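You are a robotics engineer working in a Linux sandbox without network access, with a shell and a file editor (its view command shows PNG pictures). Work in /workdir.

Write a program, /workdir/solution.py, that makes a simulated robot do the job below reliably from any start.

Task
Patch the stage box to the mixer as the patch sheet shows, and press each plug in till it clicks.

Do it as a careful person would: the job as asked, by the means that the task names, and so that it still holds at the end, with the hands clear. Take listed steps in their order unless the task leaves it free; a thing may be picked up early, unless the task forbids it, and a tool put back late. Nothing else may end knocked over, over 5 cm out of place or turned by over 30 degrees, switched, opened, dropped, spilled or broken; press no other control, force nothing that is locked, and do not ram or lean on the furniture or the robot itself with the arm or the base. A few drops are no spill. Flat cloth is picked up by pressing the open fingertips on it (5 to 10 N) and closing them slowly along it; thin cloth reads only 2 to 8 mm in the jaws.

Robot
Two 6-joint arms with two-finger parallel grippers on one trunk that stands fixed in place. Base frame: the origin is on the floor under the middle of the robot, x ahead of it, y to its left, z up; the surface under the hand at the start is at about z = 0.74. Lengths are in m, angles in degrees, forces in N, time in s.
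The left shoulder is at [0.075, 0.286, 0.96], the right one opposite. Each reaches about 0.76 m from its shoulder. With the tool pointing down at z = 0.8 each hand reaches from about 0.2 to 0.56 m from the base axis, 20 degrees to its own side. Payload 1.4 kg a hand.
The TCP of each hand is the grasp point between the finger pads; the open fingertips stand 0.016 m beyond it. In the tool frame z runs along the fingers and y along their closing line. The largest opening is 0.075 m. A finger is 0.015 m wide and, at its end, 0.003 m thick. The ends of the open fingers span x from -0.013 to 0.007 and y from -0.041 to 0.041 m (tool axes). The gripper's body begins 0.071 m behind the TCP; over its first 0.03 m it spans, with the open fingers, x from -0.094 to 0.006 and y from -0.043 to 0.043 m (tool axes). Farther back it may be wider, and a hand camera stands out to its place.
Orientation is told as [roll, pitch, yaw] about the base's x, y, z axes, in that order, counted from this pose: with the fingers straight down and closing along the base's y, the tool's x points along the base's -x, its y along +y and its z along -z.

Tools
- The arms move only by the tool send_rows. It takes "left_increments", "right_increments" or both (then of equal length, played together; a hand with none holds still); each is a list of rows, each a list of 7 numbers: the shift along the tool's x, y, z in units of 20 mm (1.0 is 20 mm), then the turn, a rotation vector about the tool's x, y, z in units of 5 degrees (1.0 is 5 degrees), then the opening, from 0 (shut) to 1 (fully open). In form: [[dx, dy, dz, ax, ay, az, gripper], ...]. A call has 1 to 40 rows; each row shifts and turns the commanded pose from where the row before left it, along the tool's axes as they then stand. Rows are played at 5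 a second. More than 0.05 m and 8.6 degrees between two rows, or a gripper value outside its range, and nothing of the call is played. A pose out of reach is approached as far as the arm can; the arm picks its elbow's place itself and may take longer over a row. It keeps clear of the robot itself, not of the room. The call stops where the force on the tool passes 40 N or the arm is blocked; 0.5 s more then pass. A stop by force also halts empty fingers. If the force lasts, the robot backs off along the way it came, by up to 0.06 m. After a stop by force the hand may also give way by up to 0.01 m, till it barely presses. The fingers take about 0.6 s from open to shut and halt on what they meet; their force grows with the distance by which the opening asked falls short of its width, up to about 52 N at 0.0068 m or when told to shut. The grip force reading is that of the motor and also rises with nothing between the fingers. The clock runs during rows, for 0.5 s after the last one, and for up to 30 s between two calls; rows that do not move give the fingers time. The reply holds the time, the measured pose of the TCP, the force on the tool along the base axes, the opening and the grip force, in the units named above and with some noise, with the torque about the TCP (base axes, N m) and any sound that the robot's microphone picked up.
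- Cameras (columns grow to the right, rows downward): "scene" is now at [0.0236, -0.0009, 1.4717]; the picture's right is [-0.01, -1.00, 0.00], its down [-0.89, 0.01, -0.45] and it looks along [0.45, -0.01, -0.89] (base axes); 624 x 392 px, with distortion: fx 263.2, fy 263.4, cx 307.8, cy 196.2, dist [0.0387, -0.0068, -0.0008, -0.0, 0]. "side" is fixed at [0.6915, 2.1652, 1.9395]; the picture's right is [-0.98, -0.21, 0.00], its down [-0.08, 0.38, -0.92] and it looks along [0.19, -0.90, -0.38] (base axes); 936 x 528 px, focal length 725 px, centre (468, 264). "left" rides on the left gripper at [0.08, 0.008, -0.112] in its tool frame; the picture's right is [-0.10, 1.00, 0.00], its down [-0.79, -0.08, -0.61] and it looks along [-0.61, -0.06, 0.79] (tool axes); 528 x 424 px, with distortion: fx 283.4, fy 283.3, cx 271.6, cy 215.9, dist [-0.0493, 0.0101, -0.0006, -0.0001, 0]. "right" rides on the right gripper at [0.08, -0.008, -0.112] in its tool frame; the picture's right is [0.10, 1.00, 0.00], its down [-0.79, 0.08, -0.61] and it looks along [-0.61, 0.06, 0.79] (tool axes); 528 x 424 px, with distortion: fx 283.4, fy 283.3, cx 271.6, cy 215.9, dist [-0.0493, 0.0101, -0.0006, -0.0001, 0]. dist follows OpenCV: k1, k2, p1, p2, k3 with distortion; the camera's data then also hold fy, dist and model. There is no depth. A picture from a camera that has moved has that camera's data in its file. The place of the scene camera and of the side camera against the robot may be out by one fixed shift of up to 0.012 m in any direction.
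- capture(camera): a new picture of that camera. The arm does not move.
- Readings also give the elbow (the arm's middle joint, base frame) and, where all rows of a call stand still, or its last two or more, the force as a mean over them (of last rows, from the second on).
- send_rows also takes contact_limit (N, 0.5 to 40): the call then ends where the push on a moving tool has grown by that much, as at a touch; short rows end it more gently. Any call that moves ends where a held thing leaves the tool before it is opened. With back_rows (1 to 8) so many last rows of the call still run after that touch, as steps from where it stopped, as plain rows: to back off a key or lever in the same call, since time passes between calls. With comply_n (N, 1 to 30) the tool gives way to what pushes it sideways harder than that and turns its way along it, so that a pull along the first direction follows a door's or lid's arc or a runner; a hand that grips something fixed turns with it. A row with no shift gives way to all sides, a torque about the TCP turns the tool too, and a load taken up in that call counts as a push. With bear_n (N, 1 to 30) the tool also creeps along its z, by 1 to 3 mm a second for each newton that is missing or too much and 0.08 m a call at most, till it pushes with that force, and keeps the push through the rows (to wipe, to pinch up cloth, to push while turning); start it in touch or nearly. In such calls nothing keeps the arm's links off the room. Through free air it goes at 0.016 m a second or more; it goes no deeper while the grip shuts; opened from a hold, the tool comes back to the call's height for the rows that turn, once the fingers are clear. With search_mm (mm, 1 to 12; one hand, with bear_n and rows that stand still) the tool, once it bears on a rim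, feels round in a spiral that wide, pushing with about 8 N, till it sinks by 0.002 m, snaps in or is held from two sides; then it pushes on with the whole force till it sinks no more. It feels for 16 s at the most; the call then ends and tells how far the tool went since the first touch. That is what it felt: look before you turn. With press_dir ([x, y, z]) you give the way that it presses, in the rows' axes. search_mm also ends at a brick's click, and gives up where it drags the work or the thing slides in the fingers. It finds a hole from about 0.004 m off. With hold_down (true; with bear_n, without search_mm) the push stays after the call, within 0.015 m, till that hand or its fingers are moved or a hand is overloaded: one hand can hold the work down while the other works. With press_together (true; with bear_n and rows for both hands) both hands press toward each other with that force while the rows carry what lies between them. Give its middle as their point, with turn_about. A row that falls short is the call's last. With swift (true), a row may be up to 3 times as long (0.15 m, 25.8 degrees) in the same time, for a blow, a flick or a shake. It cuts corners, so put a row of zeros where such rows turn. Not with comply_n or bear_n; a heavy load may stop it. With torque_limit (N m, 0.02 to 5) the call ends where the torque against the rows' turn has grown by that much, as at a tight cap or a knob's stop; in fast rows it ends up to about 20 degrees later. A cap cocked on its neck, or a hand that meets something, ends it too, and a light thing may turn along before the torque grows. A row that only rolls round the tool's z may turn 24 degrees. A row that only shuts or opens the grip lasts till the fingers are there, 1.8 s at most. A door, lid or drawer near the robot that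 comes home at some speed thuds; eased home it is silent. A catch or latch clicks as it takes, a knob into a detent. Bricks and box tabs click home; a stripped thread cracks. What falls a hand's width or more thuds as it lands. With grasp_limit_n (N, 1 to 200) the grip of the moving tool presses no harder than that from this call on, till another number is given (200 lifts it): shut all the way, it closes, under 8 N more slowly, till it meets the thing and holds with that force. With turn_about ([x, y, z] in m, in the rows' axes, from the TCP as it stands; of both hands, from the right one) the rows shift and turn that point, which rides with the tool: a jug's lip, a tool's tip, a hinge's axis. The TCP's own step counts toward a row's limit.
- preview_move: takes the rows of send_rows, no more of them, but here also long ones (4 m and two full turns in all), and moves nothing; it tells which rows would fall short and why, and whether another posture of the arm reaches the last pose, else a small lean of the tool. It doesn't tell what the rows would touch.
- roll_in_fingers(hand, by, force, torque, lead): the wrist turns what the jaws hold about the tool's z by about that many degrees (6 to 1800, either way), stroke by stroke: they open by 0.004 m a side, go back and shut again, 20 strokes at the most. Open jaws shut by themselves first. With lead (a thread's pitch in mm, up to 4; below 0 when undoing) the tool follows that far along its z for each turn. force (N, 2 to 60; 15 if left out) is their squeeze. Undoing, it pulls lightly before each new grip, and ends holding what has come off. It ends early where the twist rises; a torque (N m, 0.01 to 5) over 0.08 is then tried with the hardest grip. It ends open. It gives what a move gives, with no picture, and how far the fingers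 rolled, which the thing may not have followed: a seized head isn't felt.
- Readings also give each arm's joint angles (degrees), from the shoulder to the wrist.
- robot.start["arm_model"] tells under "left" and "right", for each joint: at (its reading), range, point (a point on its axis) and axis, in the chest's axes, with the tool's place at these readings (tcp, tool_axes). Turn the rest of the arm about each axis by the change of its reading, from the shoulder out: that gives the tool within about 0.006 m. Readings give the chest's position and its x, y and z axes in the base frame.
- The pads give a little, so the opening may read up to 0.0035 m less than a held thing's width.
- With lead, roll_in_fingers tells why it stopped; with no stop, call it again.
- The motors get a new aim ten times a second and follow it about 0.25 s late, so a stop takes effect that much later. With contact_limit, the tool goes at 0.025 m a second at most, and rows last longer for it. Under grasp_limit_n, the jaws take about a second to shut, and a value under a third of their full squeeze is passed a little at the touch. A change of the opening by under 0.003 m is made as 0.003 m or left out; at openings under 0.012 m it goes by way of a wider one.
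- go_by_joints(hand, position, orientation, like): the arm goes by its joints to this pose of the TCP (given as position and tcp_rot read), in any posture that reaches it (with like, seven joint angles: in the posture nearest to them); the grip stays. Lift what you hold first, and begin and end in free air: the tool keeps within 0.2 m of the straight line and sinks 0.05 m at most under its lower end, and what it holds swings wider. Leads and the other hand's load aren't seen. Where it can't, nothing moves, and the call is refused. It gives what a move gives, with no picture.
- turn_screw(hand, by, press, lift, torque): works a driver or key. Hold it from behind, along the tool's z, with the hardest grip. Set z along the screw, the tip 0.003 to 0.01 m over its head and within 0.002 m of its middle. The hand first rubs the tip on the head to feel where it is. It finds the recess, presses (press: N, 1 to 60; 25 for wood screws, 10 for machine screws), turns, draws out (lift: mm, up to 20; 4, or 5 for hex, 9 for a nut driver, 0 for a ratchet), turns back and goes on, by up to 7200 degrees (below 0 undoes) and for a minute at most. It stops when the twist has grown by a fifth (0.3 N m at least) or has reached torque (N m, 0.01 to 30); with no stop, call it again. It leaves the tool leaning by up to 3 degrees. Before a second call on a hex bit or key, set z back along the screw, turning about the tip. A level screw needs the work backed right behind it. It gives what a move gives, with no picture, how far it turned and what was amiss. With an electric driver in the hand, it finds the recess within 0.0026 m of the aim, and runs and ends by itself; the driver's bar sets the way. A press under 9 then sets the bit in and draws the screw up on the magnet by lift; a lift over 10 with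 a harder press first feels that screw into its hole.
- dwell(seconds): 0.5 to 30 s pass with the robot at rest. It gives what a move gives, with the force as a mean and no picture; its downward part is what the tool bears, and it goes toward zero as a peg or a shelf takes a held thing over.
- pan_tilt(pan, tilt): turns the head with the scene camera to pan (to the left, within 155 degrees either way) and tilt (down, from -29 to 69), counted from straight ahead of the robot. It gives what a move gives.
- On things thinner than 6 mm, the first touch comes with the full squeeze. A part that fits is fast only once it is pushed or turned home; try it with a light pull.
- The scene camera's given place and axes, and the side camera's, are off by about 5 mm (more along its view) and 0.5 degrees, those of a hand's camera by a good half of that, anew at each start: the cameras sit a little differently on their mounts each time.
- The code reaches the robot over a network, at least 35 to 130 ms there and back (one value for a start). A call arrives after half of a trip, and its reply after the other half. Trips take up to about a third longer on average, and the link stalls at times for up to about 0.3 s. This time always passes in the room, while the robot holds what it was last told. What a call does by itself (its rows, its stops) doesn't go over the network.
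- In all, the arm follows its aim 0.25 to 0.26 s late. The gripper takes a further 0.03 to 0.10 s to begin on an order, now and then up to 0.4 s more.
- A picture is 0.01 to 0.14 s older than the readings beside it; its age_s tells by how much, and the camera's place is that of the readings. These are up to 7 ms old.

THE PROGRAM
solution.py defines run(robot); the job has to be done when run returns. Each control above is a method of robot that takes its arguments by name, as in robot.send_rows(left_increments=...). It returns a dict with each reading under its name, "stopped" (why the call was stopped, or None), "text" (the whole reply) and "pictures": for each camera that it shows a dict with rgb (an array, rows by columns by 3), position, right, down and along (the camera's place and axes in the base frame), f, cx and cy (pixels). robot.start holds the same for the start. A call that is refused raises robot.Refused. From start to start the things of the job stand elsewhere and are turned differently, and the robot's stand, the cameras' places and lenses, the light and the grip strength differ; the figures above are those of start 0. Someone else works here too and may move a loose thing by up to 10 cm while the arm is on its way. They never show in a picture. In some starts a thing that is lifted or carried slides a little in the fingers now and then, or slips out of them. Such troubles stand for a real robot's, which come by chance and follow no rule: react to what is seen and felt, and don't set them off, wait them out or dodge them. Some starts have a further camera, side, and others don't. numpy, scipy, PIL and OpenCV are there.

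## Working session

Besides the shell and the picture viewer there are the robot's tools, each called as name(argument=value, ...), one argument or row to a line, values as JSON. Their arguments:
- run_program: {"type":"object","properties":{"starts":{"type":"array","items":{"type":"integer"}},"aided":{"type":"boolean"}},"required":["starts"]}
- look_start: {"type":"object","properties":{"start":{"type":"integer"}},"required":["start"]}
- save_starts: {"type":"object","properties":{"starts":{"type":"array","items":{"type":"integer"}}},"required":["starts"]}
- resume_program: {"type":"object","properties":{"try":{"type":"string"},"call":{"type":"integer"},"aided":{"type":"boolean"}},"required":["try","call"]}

Start 0 reads:
clock: 0.0
left_position: [0.2643, 0.0668, 0.9785]
left_tcp_rot: [-0.6, 0.0, -0.1]
left_contact_force: [0.8, 0.7, -0.4]
left_ft_torque: [-0.03, 0.02, 0.01]
left_gripper_width: 0.075
left_grip_force: 0.1
left_joint angles: [43.0, 14.7, 0.0, 88.4, 76.6, 89.5, 42.9]
left_elbow: [0.124, 0.241, 1.215]
right_position: [0.2947, -0.1586, 0.9778]
right_tcp_rot: [0.5, -0.3, -0.2]
right_contact_force: [0.0, -0.3, 0.3]
right_ft_torque: [0.02, 0.02, 0.01]
right_gripper_width: 0.075
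right_grip_force: 0.0
right_joint angles: [26.7, 8.4, 0.0, 96.1, 75.1, 89.6, 26.9]
right_elbow: [0.1121, -0.2742, 1.2211]
chest position: [0.0001, 0.0, 0.9601]
chest axes: [[1.0, -0.0002, 0.0], [0.0002, 1.0, 0.0], [0.0, 0.0, 1.0]]
head pan, tilt: [-0.7, 63.5]
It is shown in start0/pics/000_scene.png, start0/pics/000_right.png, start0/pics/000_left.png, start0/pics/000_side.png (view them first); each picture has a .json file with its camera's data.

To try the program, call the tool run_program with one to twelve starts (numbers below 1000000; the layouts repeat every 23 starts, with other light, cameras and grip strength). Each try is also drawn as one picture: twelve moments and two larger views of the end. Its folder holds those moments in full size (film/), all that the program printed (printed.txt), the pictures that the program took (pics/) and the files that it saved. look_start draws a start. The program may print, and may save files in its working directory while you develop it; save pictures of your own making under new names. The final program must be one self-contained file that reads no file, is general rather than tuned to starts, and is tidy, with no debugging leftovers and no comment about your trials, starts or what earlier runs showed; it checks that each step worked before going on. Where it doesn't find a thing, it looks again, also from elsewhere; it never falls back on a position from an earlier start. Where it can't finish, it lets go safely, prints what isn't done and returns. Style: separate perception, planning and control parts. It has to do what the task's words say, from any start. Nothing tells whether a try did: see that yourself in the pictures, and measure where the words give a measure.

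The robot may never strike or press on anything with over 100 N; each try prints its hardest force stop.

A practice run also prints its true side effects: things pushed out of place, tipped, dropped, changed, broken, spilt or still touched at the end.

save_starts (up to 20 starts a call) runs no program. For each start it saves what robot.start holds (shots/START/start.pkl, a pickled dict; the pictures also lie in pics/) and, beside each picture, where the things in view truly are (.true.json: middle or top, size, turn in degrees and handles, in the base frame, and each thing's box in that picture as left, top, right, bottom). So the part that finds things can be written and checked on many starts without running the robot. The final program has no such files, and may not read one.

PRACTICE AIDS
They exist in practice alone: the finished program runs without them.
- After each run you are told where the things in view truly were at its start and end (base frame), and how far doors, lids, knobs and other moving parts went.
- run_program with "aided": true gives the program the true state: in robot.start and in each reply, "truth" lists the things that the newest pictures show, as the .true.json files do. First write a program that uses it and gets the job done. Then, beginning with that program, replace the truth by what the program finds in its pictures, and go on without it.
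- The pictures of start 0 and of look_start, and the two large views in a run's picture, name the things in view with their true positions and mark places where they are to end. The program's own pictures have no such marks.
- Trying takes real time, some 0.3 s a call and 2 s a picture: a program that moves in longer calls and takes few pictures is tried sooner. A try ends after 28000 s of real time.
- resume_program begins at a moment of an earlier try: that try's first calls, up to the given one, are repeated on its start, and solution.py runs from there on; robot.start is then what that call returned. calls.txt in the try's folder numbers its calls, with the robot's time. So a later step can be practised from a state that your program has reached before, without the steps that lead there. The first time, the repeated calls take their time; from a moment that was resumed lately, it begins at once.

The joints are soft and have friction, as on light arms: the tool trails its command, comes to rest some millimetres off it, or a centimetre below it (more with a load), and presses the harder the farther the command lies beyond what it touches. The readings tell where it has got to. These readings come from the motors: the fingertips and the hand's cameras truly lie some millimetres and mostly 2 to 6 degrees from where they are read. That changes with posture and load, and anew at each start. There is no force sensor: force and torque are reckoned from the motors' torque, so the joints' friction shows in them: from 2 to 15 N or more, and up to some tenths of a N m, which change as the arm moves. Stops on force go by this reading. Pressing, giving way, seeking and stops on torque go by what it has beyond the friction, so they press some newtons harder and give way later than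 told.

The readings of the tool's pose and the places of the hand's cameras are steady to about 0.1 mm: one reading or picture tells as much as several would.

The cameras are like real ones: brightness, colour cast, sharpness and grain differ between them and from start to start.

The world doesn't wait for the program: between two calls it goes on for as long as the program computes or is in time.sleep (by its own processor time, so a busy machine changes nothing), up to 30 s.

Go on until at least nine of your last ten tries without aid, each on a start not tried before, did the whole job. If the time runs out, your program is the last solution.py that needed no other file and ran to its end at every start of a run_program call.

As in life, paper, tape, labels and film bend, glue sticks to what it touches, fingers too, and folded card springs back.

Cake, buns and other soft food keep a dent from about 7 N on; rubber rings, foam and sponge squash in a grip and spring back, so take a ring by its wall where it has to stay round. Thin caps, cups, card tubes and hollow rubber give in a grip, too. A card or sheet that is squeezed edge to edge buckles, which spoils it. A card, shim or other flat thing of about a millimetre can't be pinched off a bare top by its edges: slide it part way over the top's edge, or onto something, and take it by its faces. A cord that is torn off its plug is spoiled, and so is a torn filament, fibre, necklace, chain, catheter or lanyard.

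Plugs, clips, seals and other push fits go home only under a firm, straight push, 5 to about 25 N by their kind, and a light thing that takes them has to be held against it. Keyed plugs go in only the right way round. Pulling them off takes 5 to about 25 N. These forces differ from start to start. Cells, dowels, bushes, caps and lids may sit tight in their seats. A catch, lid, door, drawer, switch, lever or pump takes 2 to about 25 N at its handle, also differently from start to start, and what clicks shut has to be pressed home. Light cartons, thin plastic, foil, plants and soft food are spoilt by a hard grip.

```bash
cd /workdir; ls -laR . | head -50; cat start0/pics/*.json; nproc; free -g; python3 -c "import cv2, scipy, numpy; print(cv2.__version__, scipy.__version__, numpy.__version__)"
```

```text
.:
total 16
drwxr-xr-x  4 agent agent 4096 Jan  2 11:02 .
drwxr-xr-x 22 root  root  4096 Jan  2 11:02 ..
drwxr-xr-x  2 agent agent 4096 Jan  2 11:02 pics
drwxr-xr-x  3 agent agent 4096 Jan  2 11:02 start0

./pics:
total 8
drwxr-xr-x 2 agent agent 4096 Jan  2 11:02 .
drwxr-xr-x 4 agent agent 4096 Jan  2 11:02 ..

./start0:
total 12
drwxr-xr-x 3 agent agent 4096 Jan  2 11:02 .
drwxr-xr-x 4 agent agent 4096 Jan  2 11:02 ..
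drwxr-xr-x 2 agent agent 4096 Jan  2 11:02 pics

./start0/pics:
total 1876
drwxr-xr-x 2 agent agent   4096 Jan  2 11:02 .
drwxr-xr-x 3 agent agent   4096 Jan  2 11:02 ..
-rw-r--r-- 1 agent agent    279 Jan  1  1970 000_left.json
-rw-r--r-- 1 agent agent 349953 Jan  1  1970 000_left.png
-rw-r--r-- 1 agent agent    278 Jan  1  1970 000_right.json
-rw-r--r-- 1 agent agent 366188 Jan  1  1970 000_right.png
-rw-r--r-- 1 agent agent    276 Jan  1  1970 000_scene.json
-rw-r--r-- 1 agent agent 349649 Jan  1  1970 000_scene.png
-rw-r--r-- 1 agent agent    199 Jan  1  1970 000_side.json
-rw-r--r-- 1 agent agent 820554 Jan  1  1970 000_side.png
{"position": [0.1841, 0.0757, 1.0896], "right": [0.1002, 0.9949, -0.0106], "down": [0.7874, -0.0728, 0.612], "along": [0.6081, -0.0696, -0.7907], "f": 283.4, "cx": 271.6, "cy": 215.9, "fy": 283.3, "dist": [-0.0493, 0.0101, -0.0006, -0.0001, 0], "model": "radial", "age_s": 0.027}{"position": [0.2134, -0.1677, 1.0886], "right": [-0.094, 0.9955, 0.0095], "down": [0.7848, 0.0683, 0.6159], "along": [0.6125, 0.0654, -0.7877], "f": 283.4, "cx": 271.6, "cy": 215.9, "fy": 283.3, "dist": [-0.0493, 0.0101, -0.0006, -0.0001, 0], "model": "radial", "age_s": 0.035}{"position": [0.0236, -0.0009, 1.4717], "right": [-0.0127, -0.9999, 0.0], "down": [-0.8945, 0.0113, -0.447], "along": [0.4469, -0.0057, -0.8946], "f": 263.2, "cx": 307.8, "cy": 196.2, "fy": 263.4, "dist": [0.0387, -0.0068, -0.0008, -0.0, 0], "model": "radial", "age_s": 0.041}{"position": [0.6915, 2.1652, 1.9395], "right": [-0.9775, -0.2111, 0.0], "down": [-0.0811, 0.3756, -0.9232], "along": [0.1949, -0.9024, -0.3843], "f": 725.3, "cx": 468.0, "cy": 264.0, "age_s": 0.033}2
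               total        used        free      shared  buff/cache   available
Mem:               3           0           3           0           0           3
Swap:              0           0           0
4.12.0 1.16.1 2.3.5
```

View /workdir/start0/pics/000_scene.png

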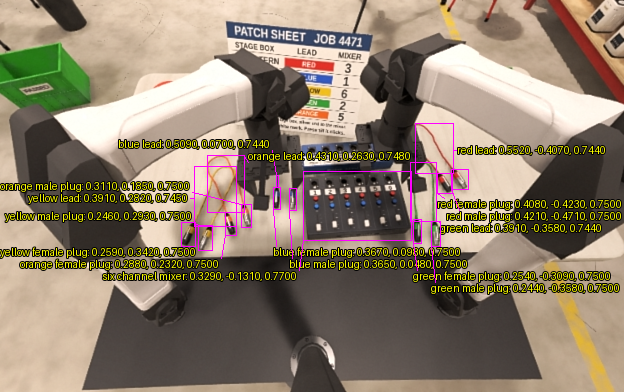

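View /workdir/start0/pics/000_right.png

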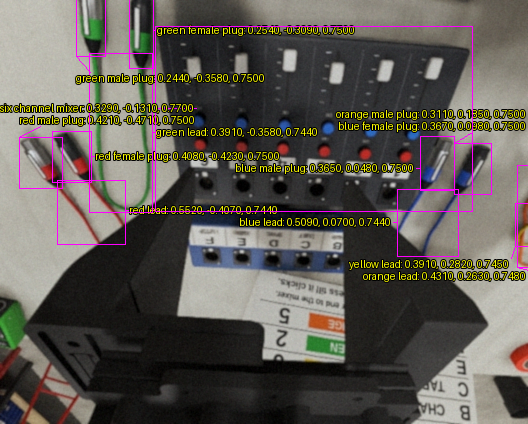

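View /workdir/start0/pics/000_left.png

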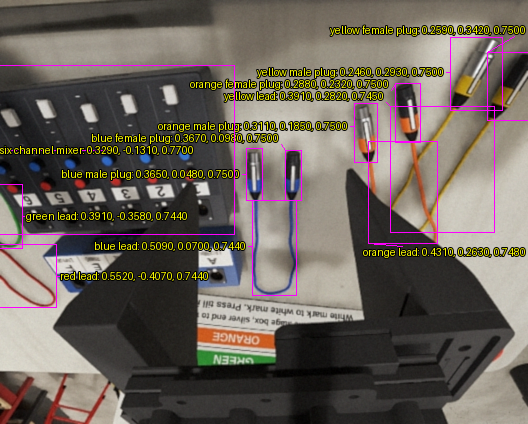

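View /workdir/start0/pics/000_side.png

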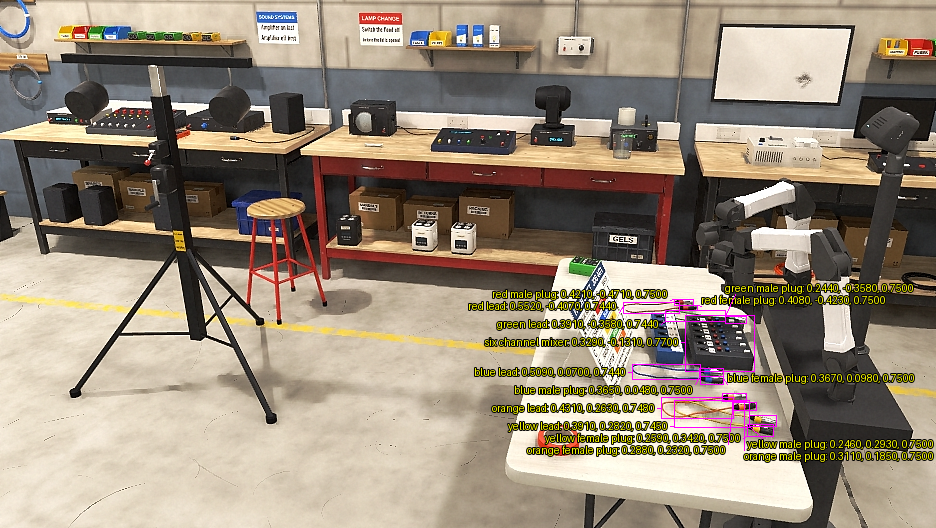

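save_starts(
  starts=[0,1,2,3,4,5,6,7,8,9,10,11,12,13,14,15,16,17,18,19],
)

```text
shots/0: start.pkl, pics/000_scene.true.json, pics/000_right.true.json, pics/000_left.true.json, pics/000_side.true.json
shots/1: start.pkl, pics/000_scene.true.json, pics/000_right.true.json, pics/000_left.true.json, pics/000_side.true.json
shots/2: start.pkl, pics/000_scene.true.json, pics/000_right.true.json, pics/000_left.true.json, pics/000_side.true.json
shots/3: start.pkl, pics/000_scene.true.json, pics/000_right.true.json, pics/000_left.true.json, pics/000_side.true.json
shots/4: start.pkl, pics/000_scene.true.json, pics/000_right.true.json, pics/000_left.true.json, pics/000_side.true.json
shots/5: start.pkl, pics/000_scene.true.json, pics/000_right.true.json, pics/000_left.true.json, pics/000_side.true.json
shots/6: start.pkl, pics/000_scene.true.json, pics/000_right.true.json, pics/000_left.true.json, pics/000_side.true.json
shots/7: start.pkl, pics/000_scene.true.json, pics/000_right.true.json, pics/000_left.true.json, pics/000_side.true.json
shots/8: start.pkl, pics/000_scene.true.json, pics/000_right.true.json, pics/000_left.true.json, pics/000_side.true.json
shots/9: start.pkl, pics/000_scene.true.json, pics/000_right.true.json, pics/000_left.true.json, pics/000_side.true.json
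shots/10: start.pkl, pics/000_scene.true.json, pics/000_right.true.json, pics/000_left.true.json, pics/000_side.true.json
shots/11: start.pkl, pics/000_scene.true.json, pics/000_right.true.json, pics/000_left.true.json, pics/000_side.true.json
shots/12: start.pkl, pics/000_scene.true.json, pics/000_right.true.json, pics/000_left.true.json, pics/000_side.true.json
shots/13: start.pkl, pics/000_scene.true.json, pics/000_right.true.json, pics/000_left.true.json, pics/000_side.true.json
shots/14: start.pkl, pics/000_scene.true.json, pics/000_right.true.json, pics/000_left.true.json, pics/000_side.true.json
shots/15: start.pkl, pics/000_scene.true.json, pics/000_right.true.json, pics/000_left.true.json, pics/000_side.true.json
shots/16: start.pkl, pics/000_scene.true.json, pics/000_right.true.json, pics/000_left.true.json, pics/000_side.true.json
shots/17: start.pkl, pics/000_scene.true.json, pics/000_right.true.json, pics/000_left.true.json, pics/000_side.true.json
shots/18: start.pkl, pics/000_scene.true.json, pics/000_right.true.json, pics/000_left.true.json, pics/000_side.true.json
shots/19: start.pkl, pics/000_scene.true.json, pics/000_right.true.json, pics/000_left.true.json, pics/000_side.true.json
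```

save_starts(
  starts=[20,21,22,23,24,25],
)

```text
shots/20: start.pkl, pics/000_scene.true.json, pics/000_right.true.json, pics/000_left.true.json, pics/000_side.true.json
shots/21: start.pkl, pics/000_scene.true.json, pics/000_right.true.json, pics/000_left.true.json, pics/000_side.true.json
shots/22: start.pkl, pics/000_scene.true.json, pics/000_right.true.json, pics/000_left.true.json, pics/000_side.true.json
shots/23: start.pkl, pics/000_scene.true.json, pics/000_right.true.json, pics/000_left.true.json, pics/000_side.true.json
shots/24: start.pkl, pics/000_scene.true.json, pics/000_right.true.json, pics/000_left.true.json, pics/000_side.true.json
shots/25: start.pkl, pics/000_scene.true.json, pics/000_right.true.json, pics/000_left.true.json, pics/000_side.true.json
```

```bash
cd /workdir; ls shots/0 shots/0/pics; cat shots/0/pics/000_scene.true.json; echo; python3 -c "
import pickle
d=pickle.load(open('shots/0/start.pkl','rb'))
for k,v in d.items():
    if k=='pictures':
        for c,p in v.items():
            print(c,{a:(b.shape if a=='rgb' else b) for a,b in p.items()})
    else: print(k,':',v)
"; pip list 2>/dev/null; which gcc g++ cc; fc-list | head -30
```

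```text
shots/0:
pics
start.pkl

shots/0/pics:
000_left.json
000_left.png
000_left.true.json
000_right.json
000_right.png
000_right.true.json
000_scene.json
000_scene.png
000_scene.true.json
000_side.json
000_side.png
000_side.true.json
{"time_s": 0.0, "things": [{"name": "red lead", "centre": [0.552, -0.407, 0.744], "corners": [[0.642, -0.404, 0.742], [0.625, -0.359, 0.742], [0.439, -0.414, 0.75], [0.453, -0.462, 0.75]], "top_z": 0.75, "box": [415, 123, 453, 173]}, {"name": "red female plug", "centre": [0.408, -0.423, 0.75], "size": [0.019, 0.019, 0.068], "yaw": 101.0, "tilt": 90, "foot_top_z": [0.74, 0.759], "box": [437, 173, 452, 193]}, {"name": "red male plug", "centre": [0.421, -0.471, 0.75], "size": [0.019, 0.019, 0.071], "yaw": -52.0, "tilt": 90, "foot_top_z": [0.74, 0.759], "box": [451, 169, 468, 189]}, {"name": "blue lead", "centre": [0.509, 0.07, 0.744], "corners": [[0.596, 0.091, 0.742], [0.399, 0.097, 0.75], [0.398, 0.047, 0.75], [0.598, 0.044, 0.742]], "top_z": 0.75, "box": [276, 175, 278, 187]}, {"name": "blue female plug", "centre": [0.367, 0.098, 0.75], "size": [0.019, 0.019, 0.068], "yaw": -86.0, "tilt": 90, "foot_top_z": [0.74, 0.759], "box": [273, 187, 280, 209]}, {"name": "blue male plug", "centre": [0.365, 0.048, 0.75], "size": [0.019, 0.019, 0.071], "yaw": 72.0, "tilt": 90, "foot_top_z": [0.74, 0.759], "box": [289, 188, 296, 210]}, {"name": "yellow lead", "centre": [0.391, 0.282, 0.745], "corners": [[0.482, 0.282, 0.742], [0.29, 0.334, 0.75], [0.278, 0.285, 0.75], [0.466, 0.235, 0.746]], "top_z": 0.75, "box": [194, 166, 236, 226]}, {"name": "yellow female plug", "centre": [0.259, 0.342, 0.75], "size": [0.019, 0.019, 0.068], "yaw": -106.0, "tilt": 90, "foot_top_z": [0.74, 0.759], "box": [181, 222, 195, 246]}, {"name": "yellow male plug", "centre": [0.246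, 0.293, 0.75], "size": [0.019, 0.019, 0.071], "yaw": -107.0, "tilt": 90, "foot_top_z": [0.74, 0.759], "box": [198, 225, 212, 250]}, {"name": "green lead", "centre": [0.391, -0.358, 0.744], "corners": [[0.486, -0.359, 0.742], [0.286, -0.314, 0.75], [0.277, -0.364, 0.75], [0.479, -0.392, 0.742]], "top_z": 0.75, "box": [410, 162, 436, 221]}, {"name": "green female plug", "centre": [0.254, -0.309, 0.75], "size": [0.019, 0.019, 0.068], "yaw": -94.0, "tilt": 90, "foot_top_z": [0.74, 0.759], "box": [413, 219, 421, 243]}, {"name": "green male plug", "centre": [0.244, -0.358, 0.75], "size": [0.019, 0.019, 0.071], "yaw": -83.0, "tilt": 90, "foot_top_z": [0.74, 0.759], "box": [431, 221, 440, 246]}, {"name": "orange lead", "centre": [0.431, 0.263, 0.748], "corners": [[0.519, 0.275, 0.753], [0.495, 0.324, 0.748], [0.317, 0.244, 0.75], [0.343, 0.195, 0.75]], "top_z": 0.753, "box": [207, 155, 244, 212]}, {"name": "orange female plug", "centre": [0.288, 0.232, 0.75], "size": [0.019, 0.019, 0.068], "yaw": 8.0, "tilt": 90, "foot_top_z": [0.74, 0.759], "box": [225, 212, 236, 235]}, {"name": "orange male plug", "centre": [0.311, 0.185, 0.75], "size": [0.019, 0.019, 0.071], "yaw": -71.0, "tilt": 90, "foot_top_z": [0.74, 0.759], "box": [241, 204, 251, 227]}, {"name": "six channel mixer", "centre": [0.329, -0.131, 0.77], "size": [0.284, 0.18, 0.061], "yaw": -87.0, "tilt": 0, "foot_top_z": [0.74, 0.801], "box": [303, 171, 411, 240]}]}
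stopped : None
text : clock: 0.0
left_position: [0.2643, 0.0668, 0.9785]
left_tcp_rot: [-0.6, 0.0, -0.1]
left_contact_force: [0.8, 0.7, -0.4]
left_ft_torque: [-0.03, 0.02, 0.01]
left_gripper_width: 0.075
left_grip_force: 0.1
left_joint angles: [43.0, 14.7, 0.0, 88.4, 76.6, 89.5, 42.9]
left_elbow: [0.124, 0.241, 1.215]
right_position: [0.2947, -0.1586, 0.9778]
right_tcp_rot: [0.5, -0.3, -0.2]
right_contact_force: [0.0, -0.3, 0.3]
right_ft_torque: [0.02, 0.02, 0.01]
right_gripper_width: 0.075
right_grip_force: 0.0
right_joint angles: [26.7, 8.4, 0.0, 96.1, 75.1, 89.6, 26.9]
right_elbow: [0.1121, -0.2742, 1.2211]
chest position: [0.0001, 0.0, 0.9601]
chest axes: [[1.0, -0.0002, 0.0], [0.0002, 1.0, 0.0], [0.0, 0.0, 1.0]]
head pan, tilt: [-0.7, 63.5]
clock : 0.0
left_position : [0.2643, 0.0668, 0.9785]
left_tcp_rot : [-0.6, 0.0, -0.1]
left_contact_force : [0.8, 0.7, -0.4]
left_ft_torque : [-0.03, 0.02, 0.01]
left_gripper_width : 0.075
left_grip_force : 0.1
left_joint angles : [43.0, 14.7, 0.0, 88.4, 76.6, 89.5, 42.9]
left_elbow : [0.124, 0.241, 1.215]
right_position : [0.2947, -0.1586, 0.9778]
right_tcp_rot : [0.5, -0.3, -0.2]
right_contact_force : [0.0, -0.3, 0.3]
right_ft_torque : [0.02, 0.02, 0.01]
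right_gripper_width : 0.075
right_grip_force : 0.0
right_joint angles : [26.7, 8.4, 0.0, 96.1, 75.1, 89.6, 26.9]
right_elbow : [0.1121, -0.2742, 1.2211]
chest position : [0.0001, 0.0, 0.9601]
chest axes : [[1.0, -0.0002, 0.0], [0.0002, 1.0, 0.0], [0.0, 0.0, 1.0]]
head pan, tilt : [-0.7, 63.5]
scene {'position': array([ 2.3600e-02, -9.0000e-04,  1.4717e+00]), 'right': array([-0.0127, -0.9999,  0.    ]), 'down': array([-0.8945,  0.0113, -0.447 ]), 'along': array([ 0.4469, -0.0057, -0.8946]), 'f': 263.2, 'cx': 307.8, 'cy': 196.2, 'fy': 263.4, 'dist': array([ 0.0387, -0.0068, -0.0008, -0.    ,  0.    ]), 'model': 'radial', 'age_s': 0.041, 'rgb': (392, 624, 3)}
right {'position': array([ 0.2134, -0.1677,  1.0886]), 'right': array([-0.094 ,  0.9955,  0.0095]), 'down': array([0.7848, 0.0683, 0.6159]), 'along': array([ 0.6125,  0.0654, -0.7877]), 'f': 283.4, 'cx': 271.6, 'cy': 215.9, 'fy': 283.3, 'dist': array([-0.0493,  0.0101, -0.0006, -0.0001,  0.    ]), 'model': 'radial', 'age_s': 0.035, 'rgb': (424, 528, 3)}
left {'position': array([0.1841, 0.0757, 1.0896]), 'right': array([ 0.1002,  0.9949, -0.0106]), 'down': array([ 0.7874, -0.0728,  0.612 ]), 'along': array([ 0.6081, -0.0696, -0.7907]), 'f': 283.4, 'cx': 271.6, 'cy': 215.9, 'fy': 283.3, 'dist': array([-0.0493,  0.0101, -0.0006, -0.0001,  0.    ]), 'model': 'radial', 'age_s': 0.027, 'rgb': (424, 528, 3)}
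side {'position': array([0.6915, 2.1652, 1.9395]), 'right': array([-0.9775, -0.2111,  0.    ]), 'down': array([-0.0811,  0.3756, -0.9232]), 'along': array([ 0.1949, -0.9024, -0.3843]), 'f': 725.3, 'cx': 468.0, 'cy': 264.0, 'age_s': 0.033, 'rgb': (528, 936, 3)}
arm_model : {'left': {'at': [43.01, 14.66, 0.0, 88.36, 76.6, 89.52, 42.87], 'range': [[-148.0, 173.0], [-88.0, 118.0], [0.0, 0.0], [2.0, 175.0], [-88.0, 88.0], [2.0, 178.0], [-118.0, 118.0]], 'point': [[0.06, 0.3, -0.0409], [0.0746, 0.2863, 0.0], [0.0746, 0.2863, 0.0], [0.1235, 0.2408, 0.2554], [0.3079, 0.0687, 0.2587], [0.3372, 0.0415, 0.1849], [0.3083, 0.068, 0.1494]], 'axis': [[0.0, 0.0, -1.0], [0.6821, 0.7313, 0.0], [0.0, 0.0, 0.0], [0.6821, 0.7313, 0.0], [0.6821, 0.7313, 0.0], [0.7312, -0.6821, 0.0067], [0.0009, 0.0107, 0.9999]], 'slides': [False, False, False, False, False, False, False], 'tcp': [0.2641, 0.0667, 0.0184], 'tool_axes': [[-1.0, 0.0024, 0.0008], [0.0024, 0.9999, -0.0107], [-0.0009, -0.0107, -0.9999]]}, 'right': {'at': [26.68, 8.37, 0.0, 96.08, 75.08, 89.63, 26.85], 'range': [[-148.0, 173.0], [-88.0, 118.0], [0.0, 0.0], [2.0, 175.0], [-88.0, 88.0], [2.0, 178.0], [-118.0, 118.0]], 'point': [[0.06, -0.3, -0.0409], [0.0779, -0.291, 0.0], [0.0779, -0.291, 0.0], [0.1122, -0.2738, 0.2612], [0.3375, -0.1605, 0.2582], [0.3734, -0.1425, 0.1845], [0.3383, -0.1599, 0.1489]], 'axis': [[0.0, 0.0, 1.0], [-0.449, 0.8935, 0.0], [0.0, 0.0, 0.0], [-0.449, 0.8935, 0.0], [-0.449, 0.8935, 0.0], [-0.8935, -0.449, -0.0082], [0.0045, 0.0094, -0.9999]], 'slides': [False, False, False, False, False, False, False], 'tcp': [0.2949, -0.1586, 0.0177], 'tool_axes': [[-1.0, 0.003, -0.0045], [0.003, 1.0, 0.0094], [0.0045, 0.0094, -0.9999]]}}which: no gcc in (/usr/local/sbin:/usr/local/bin:/usr/sbin:/usr/bin:/sbin:/bin)
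which: no g++ in (/usr/local/sbin:/usr/local/bin:/usr/sbin:/usr/bin:/sbin:/bin)
which: no cc in (/usr/local/sbin:/usr/local/bin:/usr/sbin:/usr/bin:/sbin:/bin)
bash: fc-list: command not found
```

```bash
cd /workdir; mkdir -p v; cat > mont.py <<'E'
import sys, cv2, numpy as np
def mont(ims, cols, out, scale=1, labels=None):
    ims=[cv2.resize(i,None,fx=scale,fy=scale,interpolation=cv2.INTER_CUBIC if scale>1 else cv2.INTER_AREA) for i in ims]
    h=max(i.shape[0] for i in ims); w=max(i.shape[1] for i in ims)
    rows=(len(ims)+cols-1)//cols
    o=np.zeros((rows*h,cols*w,3),np.uint8)
    for k,i in enumerate(ims):
        if i.ndim==2: i=cv2.cvtColor(i,cv2.COLOR_GRAY2BGR)
        y,x=(k//cols)*h,(k%cols)*w
        o[y:y+i.shape[0],x:x+i.shape[1]]=i
        if labels: cv2.putText(o,str(labels[k]),(x+3,y+16),0,0.55,(0,255,255),2)
    cv2.imwrite(out,o)
if __name__=='__main__':
    out,cols,scale=sys.argv[1],int(sys.argv[2]),float(sys.argv[3])
    fs=sys.argv[4:]
    mont([cv2.imread(f) for f in fs],cols,out,scale,[f.split('/')[-1][:-4] if 'shots' not in f else f.split('/')[1] for f in fs])
E
python3 mont.py v/a.png 3 1 shots/{0,1,2,3,4,5,6,7,8,9,10,11}/pics/000_scene.png; python3 mont.py v/b.png 3 1 shots/{12,13,14,15,16,17,18,19,20,21,22,23}/pics/000_scene.png; python3 mont.py v/c.png 2 1.8 shots/0/pics/000_{left,right,scene}.png
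```

```text
(no output)
```

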